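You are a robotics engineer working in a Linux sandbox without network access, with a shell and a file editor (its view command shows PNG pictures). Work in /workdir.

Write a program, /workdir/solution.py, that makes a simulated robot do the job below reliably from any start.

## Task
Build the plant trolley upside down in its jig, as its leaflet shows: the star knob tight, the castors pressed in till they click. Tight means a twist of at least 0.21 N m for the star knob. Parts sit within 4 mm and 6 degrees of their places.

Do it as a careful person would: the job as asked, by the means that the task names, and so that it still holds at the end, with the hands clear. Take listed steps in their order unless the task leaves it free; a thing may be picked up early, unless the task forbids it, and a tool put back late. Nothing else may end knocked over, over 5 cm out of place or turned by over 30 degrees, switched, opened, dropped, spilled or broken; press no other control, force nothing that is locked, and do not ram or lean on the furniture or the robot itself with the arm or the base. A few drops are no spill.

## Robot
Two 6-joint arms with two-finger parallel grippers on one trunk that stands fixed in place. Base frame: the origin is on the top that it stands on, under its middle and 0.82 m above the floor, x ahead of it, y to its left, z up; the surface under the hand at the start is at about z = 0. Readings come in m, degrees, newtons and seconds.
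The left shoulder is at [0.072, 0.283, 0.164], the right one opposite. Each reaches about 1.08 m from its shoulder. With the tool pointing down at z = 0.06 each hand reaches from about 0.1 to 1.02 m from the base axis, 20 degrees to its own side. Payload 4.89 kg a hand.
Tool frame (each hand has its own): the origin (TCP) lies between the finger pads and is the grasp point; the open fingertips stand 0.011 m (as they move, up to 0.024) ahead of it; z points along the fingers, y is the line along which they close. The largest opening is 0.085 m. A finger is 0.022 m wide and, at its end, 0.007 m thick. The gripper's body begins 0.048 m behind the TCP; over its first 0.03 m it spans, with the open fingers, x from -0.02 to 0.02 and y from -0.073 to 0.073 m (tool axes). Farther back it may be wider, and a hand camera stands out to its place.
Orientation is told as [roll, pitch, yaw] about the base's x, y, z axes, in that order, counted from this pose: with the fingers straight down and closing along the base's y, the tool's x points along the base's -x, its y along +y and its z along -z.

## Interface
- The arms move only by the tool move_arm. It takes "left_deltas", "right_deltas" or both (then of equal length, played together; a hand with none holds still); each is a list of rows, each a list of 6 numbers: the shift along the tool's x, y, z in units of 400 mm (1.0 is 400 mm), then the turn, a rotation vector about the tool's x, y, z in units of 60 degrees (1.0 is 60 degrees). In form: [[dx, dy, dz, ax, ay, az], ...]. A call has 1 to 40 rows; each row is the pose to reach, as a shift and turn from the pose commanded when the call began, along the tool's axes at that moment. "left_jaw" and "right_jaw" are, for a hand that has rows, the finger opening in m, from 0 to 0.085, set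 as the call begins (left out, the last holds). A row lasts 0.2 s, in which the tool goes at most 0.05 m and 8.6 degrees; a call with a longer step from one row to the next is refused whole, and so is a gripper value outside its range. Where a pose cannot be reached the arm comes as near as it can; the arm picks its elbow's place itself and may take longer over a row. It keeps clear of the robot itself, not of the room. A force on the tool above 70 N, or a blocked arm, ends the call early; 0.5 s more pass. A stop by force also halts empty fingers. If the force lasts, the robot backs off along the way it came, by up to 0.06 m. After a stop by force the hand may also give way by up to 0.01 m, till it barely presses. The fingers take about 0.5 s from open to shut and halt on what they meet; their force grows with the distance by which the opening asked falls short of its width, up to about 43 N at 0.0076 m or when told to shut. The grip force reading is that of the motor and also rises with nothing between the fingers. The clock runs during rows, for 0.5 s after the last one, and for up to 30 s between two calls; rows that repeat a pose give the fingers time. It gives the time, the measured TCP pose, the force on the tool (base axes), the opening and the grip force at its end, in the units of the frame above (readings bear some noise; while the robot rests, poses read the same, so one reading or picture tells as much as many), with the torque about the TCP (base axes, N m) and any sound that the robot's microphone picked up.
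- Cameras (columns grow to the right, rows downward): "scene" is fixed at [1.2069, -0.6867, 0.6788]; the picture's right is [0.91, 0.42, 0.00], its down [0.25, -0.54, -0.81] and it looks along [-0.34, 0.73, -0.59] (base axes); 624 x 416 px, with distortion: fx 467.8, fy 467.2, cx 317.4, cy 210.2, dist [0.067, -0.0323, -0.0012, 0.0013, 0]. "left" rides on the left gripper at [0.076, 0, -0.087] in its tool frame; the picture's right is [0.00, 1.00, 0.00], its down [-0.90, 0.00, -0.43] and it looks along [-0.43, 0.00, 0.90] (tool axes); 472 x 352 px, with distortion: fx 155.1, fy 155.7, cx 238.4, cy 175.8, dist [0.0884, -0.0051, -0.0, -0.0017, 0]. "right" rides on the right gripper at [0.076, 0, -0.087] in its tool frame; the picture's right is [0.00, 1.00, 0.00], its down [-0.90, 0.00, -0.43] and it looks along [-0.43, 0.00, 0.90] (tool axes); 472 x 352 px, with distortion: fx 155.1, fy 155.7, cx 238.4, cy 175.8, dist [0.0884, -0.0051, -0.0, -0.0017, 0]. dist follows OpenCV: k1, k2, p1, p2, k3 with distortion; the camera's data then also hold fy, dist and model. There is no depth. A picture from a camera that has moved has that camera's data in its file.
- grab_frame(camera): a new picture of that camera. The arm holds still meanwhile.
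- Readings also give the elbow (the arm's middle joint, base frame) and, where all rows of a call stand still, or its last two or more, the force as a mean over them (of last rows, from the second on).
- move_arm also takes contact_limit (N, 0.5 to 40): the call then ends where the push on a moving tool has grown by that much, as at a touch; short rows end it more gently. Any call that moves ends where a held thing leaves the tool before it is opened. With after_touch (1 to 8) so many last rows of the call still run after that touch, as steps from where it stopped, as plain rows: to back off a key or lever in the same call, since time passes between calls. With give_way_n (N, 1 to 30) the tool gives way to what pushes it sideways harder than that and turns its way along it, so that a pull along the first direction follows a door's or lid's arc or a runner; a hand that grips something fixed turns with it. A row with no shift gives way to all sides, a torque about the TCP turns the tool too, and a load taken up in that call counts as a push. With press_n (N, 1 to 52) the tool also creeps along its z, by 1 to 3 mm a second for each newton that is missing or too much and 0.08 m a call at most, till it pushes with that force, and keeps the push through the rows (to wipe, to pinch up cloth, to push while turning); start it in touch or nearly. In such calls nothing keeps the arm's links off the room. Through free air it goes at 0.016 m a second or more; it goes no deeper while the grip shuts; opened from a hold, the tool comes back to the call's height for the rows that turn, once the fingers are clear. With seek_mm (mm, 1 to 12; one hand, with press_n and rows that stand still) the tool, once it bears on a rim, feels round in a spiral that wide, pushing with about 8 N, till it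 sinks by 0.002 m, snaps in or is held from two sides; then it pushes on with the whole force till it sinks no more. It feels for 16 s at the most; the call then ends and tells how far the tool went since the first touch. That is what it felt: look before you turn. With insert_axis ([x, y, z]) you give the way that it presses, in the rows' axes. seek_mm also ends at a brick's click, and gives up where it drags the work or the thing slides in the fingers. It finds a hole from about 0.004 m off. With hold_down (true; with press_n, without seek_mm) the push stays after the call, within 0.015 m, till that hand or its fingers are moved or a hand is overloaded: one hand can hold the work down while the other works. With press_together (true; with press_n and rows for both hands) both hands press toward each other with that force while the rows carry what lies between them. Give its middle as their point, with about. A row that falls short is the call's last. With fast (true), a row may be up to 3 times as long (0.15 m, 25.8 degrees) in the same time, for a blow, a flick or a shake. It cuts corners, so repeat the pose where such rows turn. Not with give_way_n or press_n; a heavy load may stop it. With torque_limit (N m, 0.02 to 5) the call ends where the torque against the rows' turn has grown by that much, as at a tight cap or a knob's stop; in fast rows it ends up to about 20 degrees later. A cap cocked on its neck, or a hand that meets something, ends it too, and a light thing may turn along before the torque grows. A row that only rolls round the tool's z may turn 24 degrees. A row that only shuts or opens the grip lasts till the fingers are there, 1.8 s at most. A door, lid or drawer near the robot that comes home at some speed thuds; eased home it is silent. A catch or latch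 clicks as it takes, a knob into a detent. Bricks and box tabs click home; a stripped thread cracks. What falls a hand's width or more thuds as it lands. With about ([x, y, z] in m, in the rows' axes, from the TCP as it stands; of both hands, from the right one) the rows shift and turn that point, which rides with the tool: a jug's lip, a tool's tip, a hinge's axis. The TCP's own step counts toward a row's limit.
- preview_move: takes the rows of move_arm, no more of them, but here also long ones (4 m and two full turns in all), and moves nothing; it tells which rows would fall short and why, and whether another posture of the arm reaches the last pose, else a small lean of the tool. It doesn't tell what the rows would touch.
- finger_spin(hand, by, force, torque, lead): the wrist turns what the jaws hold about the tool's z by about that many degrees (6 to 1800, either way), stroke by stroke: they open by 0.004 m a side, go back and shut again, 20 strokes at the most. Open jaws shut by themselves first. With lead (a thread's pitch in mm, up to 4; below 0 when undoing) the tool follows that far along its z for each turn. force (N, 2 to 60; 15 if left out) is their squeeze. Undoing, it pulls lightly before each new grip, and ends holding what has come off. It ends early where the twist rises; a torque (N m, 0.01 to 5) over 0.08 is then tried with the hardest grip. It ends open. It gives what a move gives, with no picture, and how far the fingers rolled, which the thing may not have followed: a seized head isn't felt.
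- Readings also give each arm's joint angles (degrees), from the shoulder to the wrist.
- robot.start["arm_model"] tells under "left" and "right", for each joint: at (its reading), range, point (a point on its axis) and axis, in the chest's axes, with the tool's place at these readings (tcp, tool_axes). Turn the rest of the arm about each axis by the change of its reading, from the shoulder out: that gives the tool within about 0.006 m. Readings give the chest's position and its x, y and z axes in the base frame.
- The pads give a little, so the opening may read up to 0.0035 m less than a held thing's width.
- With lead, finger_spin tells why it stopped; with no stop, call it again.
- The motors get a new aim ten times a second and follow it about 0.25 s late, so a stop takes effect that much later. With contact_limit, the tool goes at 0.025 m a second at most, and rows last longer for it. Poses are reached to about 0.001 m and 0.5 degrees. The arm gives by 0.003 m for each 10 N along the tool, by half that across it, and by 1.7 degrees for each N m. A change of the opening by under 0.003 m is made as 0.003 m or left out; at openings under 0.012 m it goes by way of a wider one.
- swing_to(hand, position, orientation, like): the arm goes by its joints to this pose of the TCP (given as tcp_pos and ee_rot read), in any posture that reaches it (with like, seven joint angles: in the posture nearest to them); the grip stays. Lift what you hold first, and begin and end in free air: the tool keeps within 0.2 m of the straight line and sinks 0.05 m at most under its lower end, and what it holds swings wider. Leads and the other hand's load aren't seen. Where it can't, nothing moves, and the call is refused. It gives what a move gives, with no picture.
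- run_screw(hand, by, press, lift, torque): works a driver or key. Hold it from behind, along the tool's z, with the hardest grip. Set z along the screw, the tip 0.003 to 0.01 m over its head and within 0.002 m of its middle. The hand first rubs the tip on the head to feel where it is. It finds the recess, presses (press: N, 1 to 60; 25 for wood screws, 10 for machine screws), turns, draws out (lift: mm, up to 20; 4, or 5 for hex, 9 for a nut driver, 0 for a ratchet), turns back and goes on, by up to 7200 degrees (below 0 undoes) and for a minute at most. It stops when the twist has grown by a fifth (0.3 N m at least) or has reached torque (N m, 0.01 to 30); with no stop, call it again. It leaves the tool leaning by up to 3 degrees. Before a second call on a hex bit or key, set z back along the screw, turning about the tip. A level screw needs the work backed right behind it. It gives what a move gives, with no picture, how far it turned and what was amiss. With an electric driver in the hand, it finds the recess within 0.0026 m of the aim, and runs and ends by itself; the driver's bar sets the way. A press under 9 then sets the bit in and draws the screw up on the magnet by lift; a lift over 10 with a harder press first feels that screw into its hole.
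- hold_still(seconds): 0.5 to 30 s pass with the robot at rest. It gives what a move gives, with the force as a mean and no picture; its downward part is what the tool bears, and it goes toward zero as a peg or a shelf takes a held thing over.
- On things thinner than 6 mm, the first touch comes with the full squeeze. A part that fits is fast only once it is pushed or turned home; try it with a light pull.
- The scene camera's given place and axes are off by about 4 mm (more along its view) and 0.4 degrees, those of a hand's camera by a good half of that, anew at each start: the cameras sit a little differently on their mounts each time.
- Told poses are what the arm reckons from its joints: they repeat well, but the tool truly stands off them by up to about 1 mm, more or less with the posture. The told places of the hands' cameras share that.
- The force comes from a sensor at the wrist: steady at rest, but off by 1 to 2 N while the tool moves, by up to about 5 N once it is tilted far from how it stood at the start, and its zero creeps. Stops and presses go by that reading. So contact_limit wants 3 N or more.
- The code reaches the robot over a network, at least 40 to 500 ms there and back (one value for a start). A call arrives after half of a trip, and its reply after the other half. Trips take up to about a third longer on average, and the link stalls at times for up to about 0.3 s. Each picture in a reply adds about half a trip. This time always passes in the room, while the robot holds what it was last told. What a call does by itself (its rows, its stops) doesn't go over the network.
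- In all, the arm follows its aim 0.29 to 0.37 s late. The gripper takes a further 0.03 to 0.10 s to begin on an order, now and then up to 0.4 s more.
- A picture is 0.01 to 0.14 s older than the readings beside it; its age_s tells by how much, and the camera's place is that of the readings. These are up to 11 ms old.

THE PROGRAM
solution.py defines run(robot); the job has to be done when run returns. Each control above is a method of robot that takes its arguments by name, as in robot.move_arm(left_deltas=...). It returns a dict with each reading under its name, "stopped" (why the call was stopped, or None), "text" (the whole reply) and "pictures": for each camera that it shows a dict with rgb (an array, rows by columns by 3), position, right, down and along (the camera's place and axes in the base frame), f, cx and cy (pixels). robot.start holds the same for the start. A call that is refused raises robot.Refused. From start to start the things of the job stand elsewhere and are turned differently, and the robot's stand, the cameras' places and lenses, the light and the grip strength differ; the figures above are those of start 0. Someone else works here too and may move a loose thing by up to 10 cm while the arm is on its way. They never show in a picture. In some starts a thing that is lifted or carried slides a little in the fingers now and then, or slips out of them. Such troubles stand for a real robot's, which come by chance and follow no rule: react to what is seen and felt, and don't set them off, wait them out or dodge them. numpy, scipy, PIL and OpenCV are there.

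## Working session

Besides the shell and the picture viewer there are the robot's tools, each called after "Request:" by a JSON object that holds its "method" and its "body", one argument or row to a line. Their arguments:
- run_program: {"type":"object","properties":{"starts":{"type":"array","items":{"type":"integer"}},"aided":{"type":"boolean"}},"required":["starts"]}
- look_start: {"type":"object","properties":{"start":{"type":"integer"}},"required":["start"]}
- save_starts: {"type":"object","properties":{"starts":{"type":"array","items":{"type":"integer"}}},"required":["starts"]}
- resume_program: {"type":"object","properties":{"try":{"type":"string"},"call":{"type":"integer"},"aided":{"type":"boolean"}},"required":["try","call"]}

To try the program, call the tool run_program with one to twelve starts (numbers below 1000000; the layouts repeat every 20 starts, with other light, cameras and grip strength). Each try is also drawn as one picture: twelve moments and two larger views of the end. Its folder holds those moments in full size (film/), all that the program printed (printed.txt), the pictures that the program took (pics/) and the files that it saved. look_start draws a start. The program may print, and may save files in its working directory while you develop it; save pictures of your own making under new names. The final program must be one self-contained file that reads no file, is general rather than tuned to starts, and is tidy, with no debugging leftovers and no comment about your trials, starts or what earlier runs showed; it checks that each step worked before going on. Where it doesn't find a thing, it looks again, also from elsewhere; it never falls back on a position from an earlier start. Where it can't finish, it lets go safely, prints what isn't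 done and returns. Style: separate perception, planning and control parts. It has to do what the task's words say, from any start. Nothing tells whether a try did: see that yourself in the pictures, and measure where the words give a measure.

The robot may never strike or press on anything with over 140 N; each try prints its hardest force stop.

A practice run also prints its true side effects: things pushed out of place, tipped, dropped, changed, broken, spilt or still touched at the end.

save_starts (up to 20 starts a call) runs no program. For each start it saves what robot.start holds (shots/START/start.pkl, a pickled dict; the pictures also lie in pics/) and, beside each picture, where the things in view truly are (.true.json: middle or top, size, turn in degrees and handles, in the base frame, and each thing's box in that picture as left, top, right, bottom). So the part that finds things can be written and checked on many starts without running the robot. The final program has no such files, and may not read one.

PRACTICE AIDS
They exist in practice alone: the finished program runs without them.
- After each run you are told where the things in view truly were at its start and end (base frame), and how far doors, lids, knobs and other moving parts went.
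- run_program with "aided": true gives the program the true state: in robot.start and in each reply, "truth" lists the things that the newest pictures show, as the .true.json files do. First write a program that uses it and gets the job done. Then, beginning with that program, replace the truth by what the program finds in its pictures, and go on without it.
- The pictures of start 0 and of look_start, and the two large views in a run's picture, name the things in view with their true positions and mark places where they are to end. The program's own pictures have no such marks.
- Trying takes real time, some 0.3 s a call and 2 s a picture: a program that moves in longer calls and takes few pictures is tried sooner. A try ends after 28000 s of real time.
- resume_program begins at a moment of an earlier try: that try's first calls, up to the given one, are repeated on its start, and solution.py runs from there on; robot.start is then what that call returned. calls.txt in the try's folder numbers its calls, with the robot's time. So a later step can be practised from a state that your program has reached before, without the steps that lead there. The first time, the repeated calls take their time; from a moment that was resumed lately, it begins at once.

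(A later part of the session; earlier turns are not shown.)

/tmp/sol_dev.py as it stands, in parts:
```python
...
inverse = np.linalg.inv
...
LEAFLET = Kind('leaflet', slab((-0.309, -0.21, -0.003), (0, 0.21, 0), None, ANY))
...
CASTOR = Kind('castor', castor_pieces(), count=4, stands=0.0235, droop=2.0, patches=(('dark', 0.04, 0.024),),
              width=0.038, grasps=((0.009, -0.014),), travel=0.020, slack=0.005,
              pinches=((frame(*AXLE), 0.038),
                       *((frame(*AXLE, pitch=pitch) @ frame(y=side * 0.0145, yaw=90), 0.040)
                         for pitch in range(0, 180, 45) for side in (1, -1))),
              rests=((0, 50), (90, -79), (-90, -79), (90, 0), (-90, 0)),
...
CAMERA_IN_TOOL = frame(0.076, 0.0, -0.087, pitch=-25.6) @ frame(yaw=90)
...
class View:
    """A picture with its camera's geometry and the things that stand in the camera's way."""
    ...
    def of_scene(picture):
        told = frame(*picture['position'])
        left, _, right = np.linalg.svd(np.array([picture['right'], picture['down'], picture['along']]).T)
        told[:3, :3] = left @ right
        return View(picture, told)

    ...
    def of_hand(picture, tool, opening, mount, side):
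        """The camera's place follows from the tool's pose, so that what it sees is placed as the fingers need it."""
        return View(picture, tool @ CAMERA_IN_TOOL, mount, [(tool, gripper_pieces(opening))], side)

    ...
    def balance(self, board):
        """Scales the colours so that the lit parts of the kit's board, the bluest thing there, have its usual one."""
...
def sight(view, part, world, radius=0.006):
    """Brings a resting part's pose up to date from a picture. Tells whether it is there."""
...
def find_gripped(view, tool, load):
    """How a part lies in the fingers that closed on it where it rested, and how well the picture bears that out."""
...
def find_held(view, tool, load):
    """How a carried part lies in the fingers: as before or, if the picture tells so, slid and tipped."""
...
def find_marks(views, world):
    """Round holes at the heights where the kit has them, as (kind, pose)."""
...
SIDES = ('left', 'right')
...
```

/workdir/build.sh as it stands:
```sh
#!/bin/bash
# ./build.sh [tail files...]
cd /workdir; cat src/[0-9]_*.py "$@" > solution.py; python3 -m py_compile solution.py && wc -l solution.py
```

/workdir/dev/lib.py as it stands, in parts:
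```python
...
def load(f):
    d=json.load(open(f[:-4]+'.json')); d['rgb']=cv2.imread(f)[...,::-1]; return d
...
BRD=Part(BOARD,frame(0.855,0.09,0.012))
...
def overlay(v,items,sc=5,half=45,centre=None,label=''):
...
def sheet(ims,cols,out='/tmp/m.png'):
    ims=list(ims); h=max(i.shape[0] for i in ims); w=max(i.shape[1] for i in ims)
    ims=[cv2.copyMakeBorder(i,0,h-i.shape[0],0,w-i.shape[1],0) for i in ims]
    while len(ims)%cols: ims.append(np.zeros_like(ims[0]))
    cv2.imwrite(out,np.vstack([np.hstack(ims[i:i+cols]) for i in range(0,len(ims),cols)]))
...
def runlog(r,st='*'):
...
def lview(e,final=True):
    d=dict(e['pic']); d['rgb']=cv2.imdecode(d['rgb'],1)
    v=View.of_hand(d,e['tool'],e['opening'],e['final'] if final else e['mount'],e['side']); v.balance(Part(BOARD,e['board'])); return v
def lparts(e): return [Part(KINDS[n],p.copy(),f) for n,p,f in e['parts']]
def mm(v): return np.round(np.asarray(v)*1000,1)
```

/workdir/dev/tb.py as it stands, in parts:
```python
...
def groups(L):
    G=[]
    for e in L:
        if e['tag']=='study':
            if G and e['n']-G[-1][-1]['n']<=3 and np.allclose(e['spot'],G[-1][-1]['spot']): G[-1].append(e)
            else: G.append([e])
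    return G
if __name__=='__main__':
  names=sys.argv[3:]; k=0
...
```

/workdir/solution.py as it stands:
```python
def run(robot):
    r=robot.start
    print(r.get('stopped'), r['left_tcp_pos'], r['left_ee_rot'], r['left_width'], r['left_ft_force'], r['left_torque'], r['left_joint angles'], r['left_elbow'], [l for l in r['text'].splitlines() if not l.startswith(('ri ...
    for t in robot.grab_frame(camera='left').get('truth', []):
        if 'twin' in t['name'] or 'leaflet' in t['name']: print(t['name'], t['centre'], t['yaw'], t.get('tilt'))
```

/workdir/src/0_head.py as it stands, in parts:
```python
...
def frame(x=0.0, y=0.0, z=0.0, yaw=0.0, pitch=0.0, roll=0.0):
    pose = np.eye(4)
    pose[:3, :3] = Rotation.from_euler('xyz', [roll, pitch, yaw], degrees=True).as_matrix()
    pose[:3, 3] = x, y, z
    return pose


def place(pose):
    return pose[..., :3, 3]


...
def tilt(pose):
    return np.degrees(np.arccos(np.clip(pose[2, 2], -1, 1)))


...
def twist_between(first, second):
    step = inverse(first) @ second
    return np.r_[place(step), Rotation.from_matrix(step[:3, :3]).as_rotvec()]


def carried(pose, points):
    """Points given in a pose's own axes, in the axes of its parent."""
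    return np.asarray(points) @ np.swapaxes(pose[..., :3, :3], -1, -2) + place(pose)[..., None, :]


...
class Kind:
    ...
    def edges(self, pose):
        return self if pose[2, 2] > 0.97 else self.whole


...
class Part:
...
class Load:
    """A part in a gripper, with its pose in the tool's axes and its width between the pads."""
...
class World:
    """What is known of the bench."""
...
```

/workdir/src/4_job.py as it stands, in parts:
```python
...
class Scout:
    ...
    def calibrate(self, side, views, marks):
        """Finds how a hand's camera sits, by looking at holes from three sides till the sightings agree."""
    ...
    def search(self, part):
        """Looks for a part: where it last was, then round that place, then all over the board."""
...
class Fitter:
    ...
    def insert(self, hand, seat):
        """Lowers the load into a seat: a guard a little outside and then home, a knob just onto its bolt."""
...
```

```bash
cd /workdir; ./build.sh; cat dev/lib.py; cat runs/045_start2033/pics/400_left.json; ls dev; sed -n 50,140p dev/tail.py
```

```text
2022 solution.py
import glob, json, os, pickle, sys, cv2, numpy as np
src=''.join(open(f).read() for f in sorted(glob.glob('/workdir/src/[0-9]_*.py')))
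open('/tmp/sol_dev.py','w').write(src); sys.path.insert(0,'/tmp')
from sol_dev import *
import sol_dev as S
np.set_printoptions(precision=4,suppress=True,linewidth=170)
def load(f):
    d=json.load(open(f[:-4]+'.json')); d['rgb']=cv2.imread(f)[...,::-1]; return d
CAMT=CAMERA_IN_TOOL
BRD=Part(BOARD,frame(0.855,0.09,0.012))
def hview(f,w=0.085,mount=np.zeros(6)):
    v=View(load(f),mount); v.tool=v.told@inverse(CAMT); v.screens=[(v.tool,gripper_pieces(w))]; v.balance(BRD); return v
def overlay(v,items,sc=5,half=45,centre=None,label=''):
    if centre is None:
        k,p=items[0]; centre=v.project(carried(p,[(k.low+k.high)/2]))[0]
    x0,y0=np.round(centre-half).astype(int)
    M=np.array([[sc,0,(0.5-x0)*sc-0.5],[0,sc,(0.5-y0)*sc-0.5]],float)
    im=cv2.warpAffine(np.clip(v.rgb,0,255).astype(np.uint8)[...,::-1].copy(),M,(2*half*sc,2*half*sc),flags=cv2.INTER_CUBIC)
    for k,p in items:
        o=outline_of(v,k,p)
        if not len(o.points): continue
        px=v.project(carried(p,o.points)); g,t=nearest_edges(v,px,o,1.5)
        for q,gg,tt in zip(px,g,t):
            cv2.circle(im,tuple(int(a) for a in np.round(M@[q[0],q[1],1])),1,(0,255,255) if tt>0.5 and abs(gg)<0.9 else (0,0,255),-1)
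    cv2.putText(im,label,(3,14),0,0.45,(255,0,255),1)
    return im
def sheet(ims,cols,out='/tmp/m.png'):
    ims=list(ims); h=max(i.shape[0] for i in ims); w=max(i.shape[1] for i in ims)
    ims=[cv2.copyMakeBorder(i,0,h-i.shape[0],0,w-i.shape[1],0) for i in ims]
    while len(ims)%cols: ims.append(np.zeros_like(ims[0]))
    cv2.imwrite(out,np.vstack([np.hstack(ims[i:i+cols]) for i in range(0,len(ims),cols)]))
KINDS={k.name:k for k in LOOSE_KINDS+(STUDDED_BEAM,)}
NAMES = {'studded beam':'studded beam','cross beam': 'cross beam', 'washer': 'wide washer', 'star knob': 'star knob', 'end guard': 'end guard', 'socket': 'castor socket', 'castor': 'twin castor'}
def runlog(r,st='*'):
    d=glob.glob('/workdir/runs/%03d_start%s'%(r,st))[0]; L=pickle.load(open(d+'/log.pkl','rb'))
    for e in L: e['run']=r
    last={e['side']:e['mount'] for e in L}
    if r<=17:
        f='/tmp/mount_%d_%s.pkl'%(r,st)
        if not os.path.exists(f):
            for e in L: e['final']=np.zeros(6)
            E=[e for e in L if e['n']<45 and e['tag'] not in('pick','put','grip')][:14]; V=[lview(e) for e in E]
            marks=find_marks(V[:8],World(Part(BOARD,E[0]['board']),Part(LEAFLET,E[0]['leaflet'])))
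            m={s:calibrate([v for v in V if v.side==s],marks) for s in SIDES}; print(r,st,[(mm(x[0][:3]),np.degrees(x[0][3:]).round(2),x[1:]) for x in m.values()])
            pickle.dump({s:m[s][0] for s in SIDES},open(f,'wb'))
        last=pickle.load(open(f,'rb'))
    for e in L: e['final']=last[e['side']]
    return L
def lview(e,final=True):
    d=dict(e['pic']); d['rgb']=cv2.imdecode(d['rgb'],1)
    v=View.of_hand(d,e['tool'],e['opening'],e['final'] if final else e['mount'],e['side']); v.balance(Part(BOARD,e['board'])); return v
def lparts(e): return [Part(KINDS[n],p.copy(),f) for n,p,f in e['parts']]
def mm(v): return np.round(np.asarray(v)*1000,1)
{"position": [0.7659, 0.0921, 0.2372], "right": [0.0101, -0.9999, 0.0066], "down": [-0.9023, -0.0063, 0.4311], "along": [-0.4311, -0.0103, -0.9023], "f": 155.1, "cx": 238.4, "cy": 175.8, "fy": 155.7, "dist": [0.0884, -0.0051, -0.0, -0.0017, 0], "model": "radial", "age_s": 0.113}arm2.py
base.py
c0.npy
c1.py
c2.py
e1.py
e2.py
e3.py
e4.py
e5.py
e6.py
e7.py
e8.py
ed.py
final_v1.py
final_v2.py
final_v3.py
geo.py
held.py
kin.py
lb.py
lb2.py
lb3.py
lean.py
lean2.py
lf.py
lf2.py
lib.py
mont.py
p1.py
p10.py
p11.py
p12.py
p13.py
p2.py
p3.py
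p4.py
p5.py
p6.py
p7.py
p8.py
p9.py
q1.py
q10.py
q11.py
q12.py
q13.py
q2.py
q3.py
q4.py
q5.py
q6.py
q7.py
q8.py
q9.py
r1.py
r2.py
r3.py
r4.py
r5.py
r6.py
r7.py
r8.py
reg.py
runs.txt
s1.py
s10.py
s11.py
s12.py
s13.py
s14.py
s15.py
s16.py
s17.py
s2.py
s3.py
s4.py
s5.py
s6.py
s7.py
s8.py
s9.py
sg.py
show.py
sv.py
t1.py
t2.py
t3.py
t4.py
t5.py
tail.py
tail_drop.py
tail_dropc.py
tail_inj.py
tail_survey.py
tb.py
tf.py
u1.py
u2.py
u3.py
u4.py
u5.py
u6.py
u7.py
u8.py
unused.py
def pstr(pose): return '%s yaw %.0f tilt %.0f' % (mm(place(pose)), heading(pose), tilt(pose))
@wrap(Station, '__init__')
def _(old, self, *a): old(self, *a); G.station = self; G.world = self.world
@wrap(Hand, 'picture')
def _(old, self):
    pic = old(self); w = G.world; fr = sys._getframe(3)
    while fr.f_code.co_name in ('views_of', '<listcomp>', '<genexpr>', '<lambda>', '_'): fr = fr.f_back
    loc = fr.f_locals; part = loc.get('part'); seat = loc.get('seat')
    d = dict(pic); d['rgb'] = cv2.imencode('.png', np.asarray(pic['rgb']))[1]
    LOG.append(dict(n=G.robot.n, side=self.side, pic=d, tool=self.pose.copy(), opening=self.opening, tag={'take': 'grip' if self.load else 'pick', 'carry': 'put'}.get(fr.f_code.co_name, fr.f_code.co_name), mount=G.station.mounts[self.side].copy(),
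                    load=(w.parts.index(self.load.part), self.load.hold.copy(), self.load.width) if self.load else None, truth=G.robot.truth, parts=[dump_part(p) for p in w.parts], lost=[p.lost for p in w.parts],
                    fixtures=[(f.pose.copy(), f.kind.low, f.kind.high) for f in w.fixtures], spot=loc.get('spot'),
                    part=w.parts.index(part) if part in w.parts else None, seat=(w.parts.index(seat.base), seat.offset) if seat and seat.base in w.parts else None, board=w.board.pose.copy(), leaflet=w.leaflet.pose.copy()))
    return pic
@wrap(Scout, 'take_stock')
def _(old, self, views):
    r = old(self, views)
    say('stock', r, [(p.kind.name, np.round(place(p.pose)[:2], 3).tolist(), round(heading(p.pose))) for p in self.world.parts], loud=not r); return r
@wrap(Scout, 'survey')
def _(old, self):
    r = old(self); say('board', mm(place(self.world.board.pose)), 'leaflet', mm(place(self.world.leaflet.pose)), round(heading(self.world.leaflet.pose), 1)); return r
@wrapf('calibrate')
def _(old, views, marks):
    r = old(views, marks); say('mount', mm(r[0][:3]), np.round(np.degrees(r[0][3:]), 2).tolist(), r[1], '%.2f' % r[2], 'marks', len(marks)); return r
LAST = [0]; FITS = []
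@wrapf('fit')
def _(old, *a, **k):
    r = old(*a, **k); LAST[0] = r[1]; FITS.append(r[1]); return r
@wrapf('sight')
def _(old, view, part, *a, **k):
    before = part.pose.copy(); ok = old(view, part, *a, **k)
    say('sight', part.kind.name, ok, '%.2f' % LAST[0], 'moved', mm(place(part.pose) - place(before)), '%.1f' % wrapped(heading(part.pose) - heading(before)), vs_truth(part.kind, part.pose), loud=not ok or off(part.kind, part.pose))
    return ok
@wrapf('find_held')
def _(old, view, tool, load):
    FITS.clear(); h = old(view, tool, load); F = FITS[0 if load.match else 3:]; r = h, tilt(inverse(load.hold) @ h) > 4 or length(place(h) - place(load.hold)) > 0.007; k = load.part.kind; best = [max(F)]
    say('held', k.name, 'SLID' * bool(r[1]), 'nom %.2f best %.2f' % (F[0], best[0]), 'shift', mm(place(r[0]) - place(load.hold)), 'turn', np.degrees(twist_between(load.hold, r[0])[3:]), vs_truth(k, tool @ r[0]), loud=r[1] or best[0] < 0.5 or off(k, tool @ r[0])); return h
@wrapf('find_gripped')
def _(old, view, tool, load):
    r = old(view, tool, load); say('gripped', '%.2f' % r[1], 'shift', mm(place(r[0]) - place(load.hold)), vs_truth(load.part.kind, tool @ r[0])); return r
@wrapf('find_tumbled')
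def _(old, views, kind, point, world):
    r = old(views, kind, point, world)
    say('tumbled', kind.name, 'at', mm(point), '->', pstr(r[0]), 'match %.2f' % r[1], vs_truth(kind, r[0]), loud=True); return r
@wrap(Hand, 'lower')
def _(old, self, height, *a):
    try: return old(self, height, *a)
    finally: say('lowered', mm(self.height - height))
@wrap(Planner, 'transfer')
def _(old, self, parts, seat):
    t0 = time.time(); tr = old(self, parts, seat)
    if tr is None: say('== no transfer', seat.kind.name, loud=True)
    else: say('== plan', tr.part.kind.name, tr.side, pstr(tr.part.pose), 'cost %.1f' % tr.cost, 'plain' if tr.grip.plain else 'pinch %.0f' % (1000 * tr.grip.width), 'lean %.0f' % (180 - tilt(tr.pick)), '->', 'seat' if tr.target.final else 'stop', pstr(tr.target.pose), '%.0fs' % (time.time() - t0), loud=tr.part.astray and tr.cost > 12)
    return tr
@wrap(Planner, 'target')
def _(old, self, side, load, seat):
    r = old(self, side, load, seat); say('== target', load.doubts, r and ('seat' if r.final else 'stop', pstr(r.pose)), loud=True); return r
@wrap(Fitter, 'take')
def _(old, self, tr):
    h = old(self, tr); say('gripped w', h.opening); return h
@wrap(Fitter, 'drag')
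def _(old, self, part):
    say('drag', part.kind.name, pstr(part.pose), loud=True); return old(self, part)
@wrap(Fitter, 'stamp')
def _(old, self, hand, part):
    r = old(self, hand, part); say('stamp', r, loud=True); return r
@wrap(Scout, 'study')
def _(old, self, part, spot):
    say('study', part.kind.name, mm(spot), loud=True); return old(self, part, spot)
@wrap(Scout, 'search')
def _(old, self, part):
    try: return old(self, part)
    finally: say('searched', part.kind.name, not part.lost, pstr(part.pose), vs_truth(part.kind, part.pose), [(t['centre'], t['yaw'], t['tilt']) for t in [nearest_truth(part.kind, part.pose)] if t], loud=True)
@wrap(Setback, '__init__')
def _(old, self, *a): old(self, *a); say('setback:', *a)
@wrap(Hand, 'press')
def _(old, self, *a):
    z = self.height; r = old(self, *a); say('press', r, 'F', self.force, 'sank', mm(z - self.height), loud=not r); return r
_run = run
def run(robot):
    G.robot = Rec(robot); t0 = time.time()
    try: _run(G.robot)
    except Exception: traceback.print_exc(file=sys.stdout)
    finally:
        pickle.dump(LOG, open('log.pkl', 'wb')); say('real %.0f s, cpu %.0f s' % (time.time() - t0, time.process_time()), loud=True)
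```

```bash
cd /workdir; cat > dev/plain.py <<'E'
"""Offline helpers for runs without the logger."""
from lib import *
def pview(f, w=0.085, mount=np.zeros(6)):
    d=load(f); cam=View.of_scene(d).told; tool=cam@inverse(CAMERA_IN_TOOL)
    v=View.of_hand(d,tool,w,mount,'left' if 'left' in f else 'right'); v.tool=tool; v.balance(BRD); return v
def mounts(run):
    f='/tmp/mounts_%s.pkl'%os.path.basename(run)
    if not os.path.exists(f):
        F=[x for x in sorted(glob.glob(run+'/pics/*.png')) if '/000_' not in x][:14]; V=[pview(x) for x in F]
        marks=find_marks(V[:8],World(BRD,Part(LEAFLET,frame(0.5,0,0))))
        pickle.dump({s:calibrate([v for v in V if v.side==s],marks)[0] for s in SIDES},open(f,'wb'))
    return pickle.load(open(f,'rb'))
E
cat > /tmp/h1.py <<'E'
import sys; sys.path.insert(0,'/workdir/dev')
from plain import *
run='/workdir/runs/045_start2033'; m=mounts(run)['left']; print(m)
W=World(BRD,Part(LEAFLET,frame(0.5,0,0)))
p=Part(CASTOR,frame(0.84,0.34,0.0355,90)@frame(pitch=2))
v=pview(run+'/pics/391_left.png',0.052,m); print(sight(v,p,W),mm(place(p.pose)))
g=pview(run+'/pics/396_left.png',0.038,m); L=Load(p,inverse(g.tool)@p.pose,0.038); L.hold,L.match=find_gripped(g,g.tool,L); print('grip',L.match,mm(place(L.hold)))
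ims=[overlay(g,[(CASTOR,g.tool@L.hold)],label='grip')]
old=S.fit
def fit2(*a,**k):
    r=old(*a,**k); R.append(r); return r
S.fit=fit2
for n in (400,412):
    R=[]; v=pview(run+'/pics/%d_left.png'%n,0.038,m); h=S.find_held(v,v.tool,L)
    print(n,'shift',mm(place(h)-place(L.hold)),tilt(inverse(L.hold)@h),len(R),'nominal',R[0][1])
    ims.append(overlay(v,[(CASTOR,v.tool@h)],label='%d chosen'%n))
    for pose,match in sorted(R,key=lambda r:-r[1])[:8]: print('   %.2f'%match,mm(place(pose)-place(v.tool@L.hold)),np.degrees(twist_between(v.tool@L.hold,pose)[3:]).round(1))
    ims.append(overlay(v,[(CASTOR,max(R,key=lambda r:r[1])[0])],label='%d best'%n))
    L.hold=h; L.doubts=1
sheet(ims,3)
E
python3 /tmp/h1.py
```

```text
[ 0.0003  0.0038 -0.0053  0.      0.0037 -0.0041]
True [840.3 341.9  35.5]
grip 0.7935605522716146 [ 8.3 -0.3 35.4]
400 shift [0. 0. 0.] 0.0 82 nominal 0.44125824369065353
   0.68 [11.9  0.   3.5] [-0.  45.6  0.2]
   0.68 [12.   0.   3.9] [-0.  45.6  0.2]
   0.64 [ 8.5 -0.  -4.8] [-0.  28.5  0.1]
   0.61 [ -5.   -0.2 -22.3] [  0.  -13.6  -0.1]
   0.61 [ 9.2  0.  -3.3] [-0.  30.9  0.1]
   0.60 [ 7.4 -0.1 -6.5] [-0.  23.8  0.1]
   0.60 [ -5.4  -0.2 -22.4] [  0.  -14.4  -0.1]
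   0.59 [ -5.5  -0.2 -22.3] [  0.  -14.8  -0.1]
412 shift [ 0.  0. -0.] 1.2074182697257333e-06 100 nominal 0.4629992359431869
   0.57 [-0.1  0.  -5.4] [0. 0. 0.]
   0.55 [-0.6 -0.  -6.6] [ 0.  -1.2  0. ]
   0.55 [ 1.4  0.  -3.8] [-0.   4.5  0.1]
   0.55 [-1.6  0.  -6.8] [ 0.  -4.5  0. ]
   0.54 [ 2.  -0.  -1.9] [-0.   5.7  0. ]
   0.54 [-1.5 -0.  -7.5] [ 0. -4.  0.]
   0.54 [-1.8 -0.  -7.6] [ 0.  -4.6  0. ]
   0.53 [3.7 0.1 0.2] [-0.  11.4  0.1]
```

View /tmp/m.png

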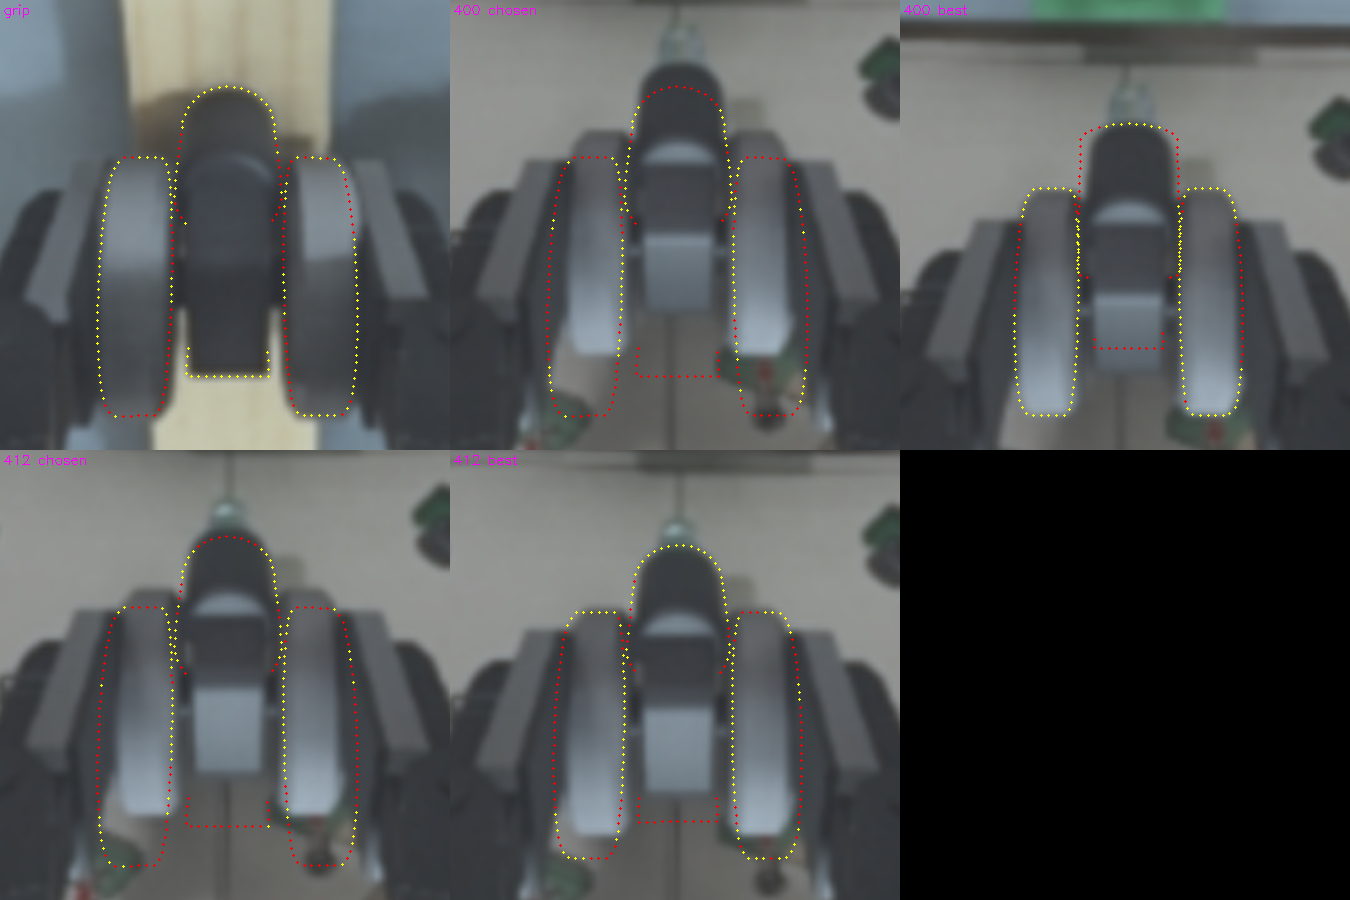

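```bash
cd /workdir; cat dev/held.py; grep -l find_held dev/*.py; ls runs/*/log.pkl | wc -l; cat > solution.py <<'E'
def run(robot):
    r=robot.start
    print(r.get('stopped'), r['left_tcp_pos'], r['left_ee_rot'], r['left_width'], r['left_ft_force'], r['left_torque'])
    for t in robot.grab_frame(camera='left').get('truth', []):
        if 'twin' in t['name']: print({k:v for k,v in t.items() if k!='box'})
E
```

```text
from lib import *
import time, collections
RUNS=eval(open('/workdir/dev/runs.txt').read()); ims=[]; n=0; rng=np.random.default_rng(0); inject='inj' in sys.argv; acc=collections.defaultdict(list)
for r,st in RUNS:
    A=None
    for e in runlog(r,st):
        if not e['load']: continue
        P=lparts(e); v=lview(e); p=P[e['load'][0]]; hold=e['load'][1].copy(); tool=e['tool']; w=p.kind.width
        if e['tag']=='grip': A=find_gripped(v,tool,Load(p,hold,w)); continue
        n+=1; hold,ma=A or find_gripped(v,tool,Load(p,hold,w))
        h=find_held(v,tool,Load(p,hold,w,ma)); nom=DEBUG[0]
        slid=tilt(inverse(hold)@h)>4 or length(place(h)-place(hold))>0.007
        b=max(DEBUG[1:] or DEBUG,key=lambda i:i[0]); q=tool@h; m=max(i[0] for i in DEBUG)
        ts=[t for t in e['truth'] if t['name']==NAMES[p.kind.name]]; c=carried(q,[p.kind.middle])[0]; t=min(ts,key=lambda t:length(np.array(t['centre'])-c),default=dict(centre=c,tilt=0))
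        f=lambda h:'%s %3.0f'%(mm(carried(h,[p.kind.middle])[0]-carried(hold,[p.kind.middle])[0]),np.degrees(Rotation.from_matrix(h[:3,:3]@hold[:3,:3].T).as_rotvec()[1]))
        it=inverse(tool)
        if inject:
            if ma<0.45 or slid: continue
            for _ in range(2):
                s=rng.uniform(0,{'castor':0.02,'washer':0.002,'socket':0.005,'star knob':0.008}.get(p.kind.name,0.01)); tip=rng.uniform(-25,25)*_; piv=it@between_pads(tool)
                wrong=inverse(piv@frame(z=s,pitch=tip)@inverse(piv))@h
                g=find_held(v,tool,Load(p,wrong,w,ma)); d=length(place(g)-place(h))*1000,tilt(inverse(g)@h)
                acc[p.kind.name].append('%.0f/%.0f'%(s*1000,tip)+('>%.0f/%.0f!'%d if d[0]>2.5 or d[1]>5 else ''))
            continue
        if slid or len(DEBUG)>1 or length(np.array(t['centre'])-c)>0.004:
            print('%d/%d:%d %-10s %s A %.2f nom %.2f %s | alt %.2f %s | true-est %s tilt %d/%.0f'%(r,st,e['n'],p.kind.name,'SLID' if slid else '    ',ma,nom[0]-0.17,f(it@nom[1]),b[0],f(it@b[1]),mm(np.array(t['centre'])-c),t['tilt'],tilt(q)))
            ims.append(overlay(v,[(p.kind.whole,q)],5,30,label='%d:%d %.2f'%(st,e['n'],m)))
print(n)
for k,a in acc.items(): print(k,' '.join(a))
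if ims: sheet(ims,5)
dev/final_v1.py
dev/final_v2.py
dev/final_v3.py
dev/held.py
dev/s12.py
dev/s7.py
dev/s9.py
dev/tail.py
58
```

Request:
{"method": "resume_program", "body": {
  "try": "045_start2033",
  "call": 360,
  "aided": true
}}

```text
start 2033: the program ran to its end; ended at 901 s after 1 calls; force stops 0; side effects: tr castor2 is still touched; picture: runs/047_start2033/film.png
truly, at the start (base frame, m): cross beam middle [0.855, -0.125, 0.024], turned 180.0 degrees; wide washer middle [0.95, 0.2, 0.026], turned 90.0 degrees; end guard middle [0.926, -0.295, 0.021], turned 180.0 degrees; castor socket middle [0.955, 0.305, 0.027], turned 90.0 degrees; end guard middle [0.93, -0.204, 0.021], turned 90.0 degrees; castor socket middle [0.955, 0.365, 0.027], turned 90.0 degrees; end guard middle [0.82, -0.299, 0.021], turned -90.0 degrees; castor socket middle [0.955, 0.425, 0.027], turned 90.0 degrees; end guard middle [0.816, -0.207, 0.021], turned 180.0 degrees; castor socket middle [0.955, 0.485, 0.027], turned 90.0 degrees; star knob middle [0.76, 0.2, 0.023], turned 90.0 degrees; twin castor middle [0.755, 0.354, 0.049], turned 90.0 degrees; twin castor middle [0.755, 0.469, 0.049], turned 90.0 degrees; twin castor middle [0.84, 0.354, 0.049], turned 90.0 degrees; twin castor middle [0.84, 0.469, 0.049], turned 90.0 degrees; glue bottle middle [0.5, -0.465, 0.088], turned -100.0 degrees
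truly, at the end (base frame, m): cross beam middle [0.855, 0.09, 0.024], turned -180.0 degrees; wide washer middle [0.855, 0.089, 0.037], turned 76.0 degrees; end guard middle [0.855, -0.03, 0.03], turned -90.0 degrees; castor socket middle [0.971, 0.09, 0.032], turned 72.0 degrees; end guard middle [0.734, 0.089, 0.03], turned -180.0 degrees; castor socket middle [0.855, -0.026, 0.032], turned 73.0 degrees; end guard middle [0.855, 0.209, 0.03], turned 90.0 degrees; end guard middle [0.975, 0.091, 0.03], turned 0.0 degrees; castor socket middle [0.738, 0.089, 0.032], turned 43.0 degrees; star knob middle [0.855, 0.09, 0.049], turned 64.0 degrees; twin castor middle [0.755, 0.354, 0.049], turned 90.0 degrees; twin castor middle [0.855, 0.219, 0.059], turned 91.0 degrees; twin castor middle [0.683, 0.089, 0.11], turned -179.0 degrees; twin castor middle [0.958, 0.09, 0.059], turned -179.0 degrees; trolley leaflet middle [0.595, 0.09, 0.133], turned 90.0 degrees; studded beam middle [0.855, 0.09, 0.03], turned 90.0 degrees
truly, parts that move: island left top drawer slides from 0 (shut) to 351 (open) mm: 0 at the start, 0 to 0 on the way, 0 at the end; island right top drawer slides from 0 (shut) to 351 (open) mm: 0 at the start, 0 to 0 on the way, 0 at the end
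None [0.6902, 0.0891, 0.1508] [0.3, 0.0, -179.4] 0.0382 [-0.1, 0.3, -1.0] [-0.06, 0.0, -0.03]
{'name': 'twin castor', 'centre': [0.755, 0.354, 0.049], 'size': [0.044, 0.038, 0.066], 'yaw': 90.0, 'tilt': 2, 'foot_top_z': [0.015, 0.083]}
{'name': 'twin castor', 'centre': [0.855, 0.219, 0.059], 'size': [0.044, 0.038, 0.066], 'yaw': 91.0, 'tilt': 0, 'foot_top_z': [0.025, 0.092]}
{'name': 'twin castor', 'centre': [0.683, 0.089, 0.11], 'size': [0.044, 0.038, 0.066], 'yaw': -179.0, 'tilt': 10, 'foot_top_z': [0.073, 0.147]}
{'name': 'twin castor', 'centre': [0.958, 0.09, 0.059], 'size': [0.044, 0.038, 0.066], 'yaw': -179.0, 'tilt': 0, 'foot_top_z': [0.025, 0.092]}
```

```bash
cd /workdir; ./build.sh; cat > dev/held2.py <<'E'
"""Collects (view, tool, load, truth) cases of carried parts, for find_held."""
from plain import *
import re
cases=[]
for f in sorted(glob.glob('/workdir/runs/*/log.pkl')):
    r,st=re.search(r'(\d+)_start(\d+)',f).groups(); r=int(r)
    try: L=runlog(r,st)
    except Exception as x: print('skip',f,x); continue
    A=None; n=0
    for e in L:
        try:
            if not e.get('load'): A=None; continue
            P=lparts(e); p=P[e['load'][0]]; hold=e['load'][1].copy(); w=e['load'][2] if len(e['load'])>2 else p.kind.width
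            if e['tag']=='grip':
                A=find_gripped(lview(e),e['tool'],Load(p,hold,w)); first=True; continue
            if A is None or e['tag']!='put': continue
            if first: hold=A[0]
            ts=[t for t in e['truth'] if t['name']==NAMES[p.kind.name]]; c=carried(e['tool']@hold,[p.kind.middle])[0]
            t=min(ts,key=lambda t:length(np.array(t['centre'])-c),default=None)
            cases.append(dict(name='%d/%s:%d'%(r,st,e['n']),e={k:e[k] for k in('pic','tool','opening','final','side','board')},kind=p.kind.name,hold=hold,w=w,match=A[1],first=first,truth=t)); first=False; n+=1
        except Exception as x: print('err',f,x); break
print(len(cases),sum(c['truth'] is not None for c in cases))
pickle.dump(cases,open('/tmp/held_cases.pkl','wb'))
E
cd dev; time python3 held2.py
```

```text
2022 solution.py
skip /workdir/runs/011_start19/log.pkl list index out of range
12 19 [(array([ 0.4,  2.1, -4.9]), array([-0.03, -0.12,  0.01]), (8, 0.05917493445915056)), (array([2.4, 2.4, 2.3]), array([ 0.  ,  0.12, -0.03]), (15, 0.056332641770993064))]
13 19 [(array([ 0.4,  2.4, -5.2]), array([ 0.05, -0.05,  0.04]), (12, 0.06469085899864524)), (array([2.2, 2.2, 2.2]), array([-0.08,  0.2 , -0.07]), (16, 0.032055893264299584))]
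13 3 [(array([2.2, 1.9, 1.7]), array([ 0.02,  0.15, -0.14]), (14, 0.06881715495204332)), (array([ 1.3, -0.4, -4. ]), array([-0.15,  0.14,  0.06]), (16, 0.06498908179898422))]
13 8 [(array([-0.6,  0. ,  1.3]), array([ 0.11, -0.  , -0.27]), (13, 0.02528949749830645)), (array([-0.7,  0. ,  1.6]), array([ 0.18, -0.1 ,  0.04]), (16, 0.046425255753881345))]
16 105 [(array([-0.9, -0.4,  3.9]), array([ 0.01, -0.11, -0.13]), (10, 0.02849235069906797)), (array([-0.2,  0.5,  3.7]), array([-0.  ,  0.01,  0.03]), (25, 0.03307952580058782))]
16 106 [(array([-1.7,  0.7, -2.3]), array([-0.06, -0.04, -0.11]), (10, 0.03446048528257961)), (array([ 0.6, -1.2, -1.3]), array([-0.18, -0.08,  0.05]), (25, 0.1298783786041895))]
884 884
real	2m22.346s
user	2m53.209s
sys	0m5.320s
```

```bash
cd /workdir; cat > dev/held3.py <<'E'
from plain import *
import time, multiprocessing as mp
cases=pickle.load(open('/tmp/held_cases.pkl','rb'))
def extra():
    run='/workdir/runs/045_start2033'; m=mounts(run)['left']; W=World(BRD,Part(LEAFLET,frame(0.5,0,0)))
    p=Part(CASTOR,frame(0.84,0.34,0.0355,90)@frame(pitch=2)); sight(pview(run+'/pics/391_left.png',0.052,m),p,W)
    g=pview(run+'/pics/396_left.png',0.038,m); hold,match=find_gripped(g,g.tool,Load(p,inverse(g.tool)@p.pose,0.038))
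    out=[]
    for n,t in ((400,dict(centre=[0.683,0.089,0.11],tilt=10)),(412,dict(centre=[0.681,0.089,0.1115],tilt=2))):
        out.append(dict(name='2033:%d'%n,file=run+'/pics/%d_left.png'%n,mount=m,kind='castor',hold=hold,w=0.038,match=match,first=True,truth=t))
    return out
def view(c):
    if 'file' in c: return pview(c['file'],c['w'],c['mount'])
    v=lview(c['e']); v.tool=c['e']['tool']; return v
def one(c):
    v=view(c); k=KINDS[c['kind']]; n=[0]; old=S.fit; F=[]
    def f2(*a,**kw): r=old(*a,**kw); F.append(r[1]); return r
    S.fit=f2; t0=time.time()
    r=S.find_held(v,v.tool,Load(Part(k,np.eye(4)),c['hold'],c['w'],c['match'],0 if c['first'] else 1)); S.fit=old
    h=r[0] if isinstance(r,tuple) else r
    tc=np.array(c['truth']['centre']); mid=lambda h: Part(k,v.tool@h).middle
    return dict(name=c['name'],kind=c['kind'],was=tc-mid(c['hold']),err=tc-mid(h),ttilt=c['truth']['tilt'],tilt=tilt(v.tool@h),tilt0=tilt(v.tool@c['hold']),n=len(F),nom=F[0 if c['match'] else 3],A=c['match'],best=max(F),t=time.time()-t0,h=h,
                final=old([v],k.edges(v.tool@h),v.tool@h,(1e-4,)*3+(0.1,)*3,reaches=(1.5,))[1])
if __name__=='__main__':
    cases+=extra(); cases=[c for c in cases if length(np.array(c['truth']['centre'])-place(c['e']['tool'] if 'e' in c else frame(0.69,0.09,0.15)))<0.1]
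    with mp.Pool(2) as P: R=P.map(one,cases,8)
    pickle.dump((cases,R),open('/tmp/held_res_%s.pkl'%sys.argv[1],'wb')); bad=0
    for r in R:
        wrong=length(r['err'])>0.0045 or abs(r['ttilt']-r['tilt'])>5; bad+=wrong
        if wrong or length(r['was'])>0.005 or abs(r['ttilt']-r['tilt0'])>5:
            print('%-12s %-10s %s was %s err %s tilt %d true, %.0f est  A %.2f nom %.2f best %.2f final %.2f n %d'%(r['name'],r['kind'],'BAD' if wrong else '   ',mm(r['was']),mm(r['err']),r['ttilt'],r['tilt'],r['A'],r['nom'],r['best'],r['final'],r['n']))
    print(len(R),'bad',bad,'searched',sum(r['n']>5 for r in R),'longest %.1f'%max(r['t'] for r in R))
E
cd dev; export OMP_NUM_THREADS=1 OPENBLAS_NUM_THREADS=1; time python3 held3.py base
```

```text
17/105:331   socket     BAD was [ 1.9 -3.4  0.5] err [ 1.8 -3.6  3.5] tilt 6 true, 0 est  A 0.91 nom 0.65 best 0.97 final 0.95 n 38
17/106:413   castor         was [ 0.4 -0.2 -5.2] err [ 0.4 -0.3  2.1] tilt 2 true, 2 est  A 0.88 nom 0.50 best 0.84 final 0.83 n 82
18/107:336   castor         was [  1.8   0.3 -19. ] err [ 2.   0.5 -0.2] tilt 7 true, 4 est  A 0.81 nom 0.40 best 0.94 final 0.93 n 83
18/107:349   castor     BAD was [ 4.2 -0.4  3.7] err [ 4.2 -0.4  3.7] tilt 5 true, 0 est  A 0.81 nom 0.86 best 0.86 final 0.86 n 1
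18/107:361   castor     BAD was [-1.8 -2.3 -1.7] err [-1.6 -1.9  2.4] tilt 6 true, 1 est  A 0.81 nom 0.64 best 0.91 final 0.89 n 55
18/109:333   castor         was [  1.9   0.6 -18.2] err [0.1 0.5 2.8] tilt 10 true, 8 est  A 0.85 nom 0.44 best 0.91 final 0.91 n 83
18/109:337   castor     BAD was [ 0.8 -2.1  4. ] err [ 0.7 -2.1  4. ] tilt 5 true, 0 est  A 0.85 nom 0.83 best 0.83 final 0.82 n 1
19/111:100   cross beam BAD was [-0.  -0.4  1. ] err [-0.2 -0.3  1. ] tilt 7 true, 0 est  A 0.68 nom 0.63 best 0.63 final 0.63 n 1
19/112:228   star knob  BAD was [-0.3  2.1  0.2] err [-0.3  2.1  0.2] tilt 6 true, 0 est  A 0.00 nom 0.12 best 0.34 final 0.15 n 33
19/112:470   socket     BAD was [10.1  1.1 56.2] err [10.1  1.1 56.2] tilt 84 true, 0 est  A 0.95 nom 0.19 best 0.45 final 0.23 n 28
19/112:494   socket     BAD was [-2.3 -2.8 -2.7] err [-2.5 -2.7 -2.7] tilt 100 true, 100 est  A 0.75 nom 0.81 best 0.81 final 0.81 n 1
19/116:132   washer     BAD was [ 0.5  1.  -0.2] err [ 0.5  1.  -0.2] tilt 179 true, 0 est  A 1.00 nom 0.96 best 0.96 final 0.96 n 1
19/116:292   end guard      was [-1.  -0.5  2.9] err [-0.2 -0.3  0.2] tilt 6 true, 7 est  A 0.52 nom 0.43 best 0.81 final 0.78 n 50
19/116:418   socket     BAD was [-0.5 -0.2 -6.5] err [-0.3 -0.3 -6.5] tilt 98 true, 100 est  A 0.82 nom 0.75 best 0.75 final 0.75 n 1
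19/116:515   castor     BAD was [ 0.5  0.2 -3.2] err [ 0.3  0.2 -3.2] tilt 6 true, 0 est  A 0.62 nom 0.71 best 0.71 final 0.72 n 1
21/123:340   castor         was [  1.8  -0.3 -22.9] err [ 0.7 -0.3  1.1] tilt 2 true, 1 est  A 0.82 nom 0.35 best 0.87 final 0.89 n 83
21/123:415   castor         was [ -0.2  -2.7 -19.4] err [-0.  -2.   1.5] tilt 11 true, 10 est  A 0.85 nom 0.38 best 0.85 final 0.86 n 83
21/125:171   end guard      was [ 0.6 -1.  -4.1] err [ 0.7 -1.   0.1] tilt 8 true, 5 est  A 0.76 nom 0.44 best 0.86 final 0.85 n 66
22/127:381   socket     BAD was [ 0.2 -1.2  0.7] err [-0.  -1.8  0.8] tilt 8 true, 0 est  A 0.00 nom 0.75 best 0.75 final 0.75 n 4
22/127:636   castor     BAD was [-0.3 -1.3 -0.8] err [ 0.1 -1.3 -0.8] tilt 64 true, 52 est  A 0.51 nom 0.51 best 0.61 final 0.48 n 82
22/131:156   star knob  BAD was [-0.4 -1.8 -1. ] err [-0.4 -1.8 -1. ] tilt 9 true, 0 est  A 0.59 nom 0.45 best 0.50 final 0.44 n 46
22/131:264   end guard      was [ 0.2 -2.6 -6.6] err [ 0.  -2.4  0. ] tilt 6 true, 4 est  A 0.83 nom 0.14 best 0.74 final 0.72 n 57
22/132:425   socket     BAD was [ 0.1  1.3 -4.5] err [-0.1  1.1 -4.5] tilt 76 true, 79 est  A 0.78 nom 0.71 best 0.71 final 0.70 n 1
23/133:428   castor         was [ 1.9 -0.8 -5.2] err [ 1.6 -0.6  0.6] tilt 2 true, 0 est  A 0.79 nom 0.47 best 0.75 final 0.75 n 82
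23/134:309   socket         was [-1.9 -1.   2.2] err [1.3 1.8 0.3] tilt 11 true, 14 est  A 0.80 nom 0.64 best 0.93 final 0.87 n 37
27/140:210   star knob  BAD was [0.2 0.1 0.1] err [0.2 0.1 0.1] tilt 8 true, 0 est  A 0.00 nom 0.20 best 0.43 final 0.19 n 33
27/141:394   castor         was [-2.1 -2.3 -2.3] err [0.8 0.7 0.8] tilt 81 true, 82 est  A 0.73 nom 0.56 best 0.85 final 0.90 n 37
27/141:495   castor     BAD was [-0.3 -0.  -2.4] err [-0.7 -0.  -2.4] tilt 58 true, 52 est  A 0.60 nom 0.69 best 0.69 final 0.74 n 1
27/141:538   castor     BAD was [-0.3 -1.  -0.7] err [-0.3 -1.  -0.7] tilt 46 true, 52 est  A 0.53 nom 0.46 best 0.68 final 0.45 n 82
27/144:360   castor         was [ -0.4  -0.8 -12.1] err [-0.3 -0.8  2.3] tilt 8 true, 8 est  A 0.79 nom 0.46 best 0.78 final 0.80 n 83
27/145:379   castor         was [ -0.5   0.  -15.6] err [1.2 0.1 0.7] tilt 2 true, 1 est  A 0.83 nom 0.51 best 0.88 final 0.88 n 83
28/151:342   castor         was [-1.3  2.3  1.9] err [ 1.1 -0.2  1.2] tilt 98 true, 98 est  A 0.76 nom 0.51 best 0.94 final 0.94 n 37
2033:400     castor     BAD was [ -2.1  -1.8 -17.9] err [ -2.1  -1.8 -17.9] tilt 10 true, 0 est  A 0.79 nom 0.44 best 0.68 final 0.45 n 82
2033:412     castor     BAD was [ -3.1  -2.3 -17.3] err [ -3.1  -2.3 -17.3] tilt 2 true, 0 est  A 0.79 nom 0.46 best 0.56 final 0.47 n 82
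886 bad 20 searched 252 longest 3.3
real	1m57.654s
user	3m36.023s
sys	0m2.609s
```

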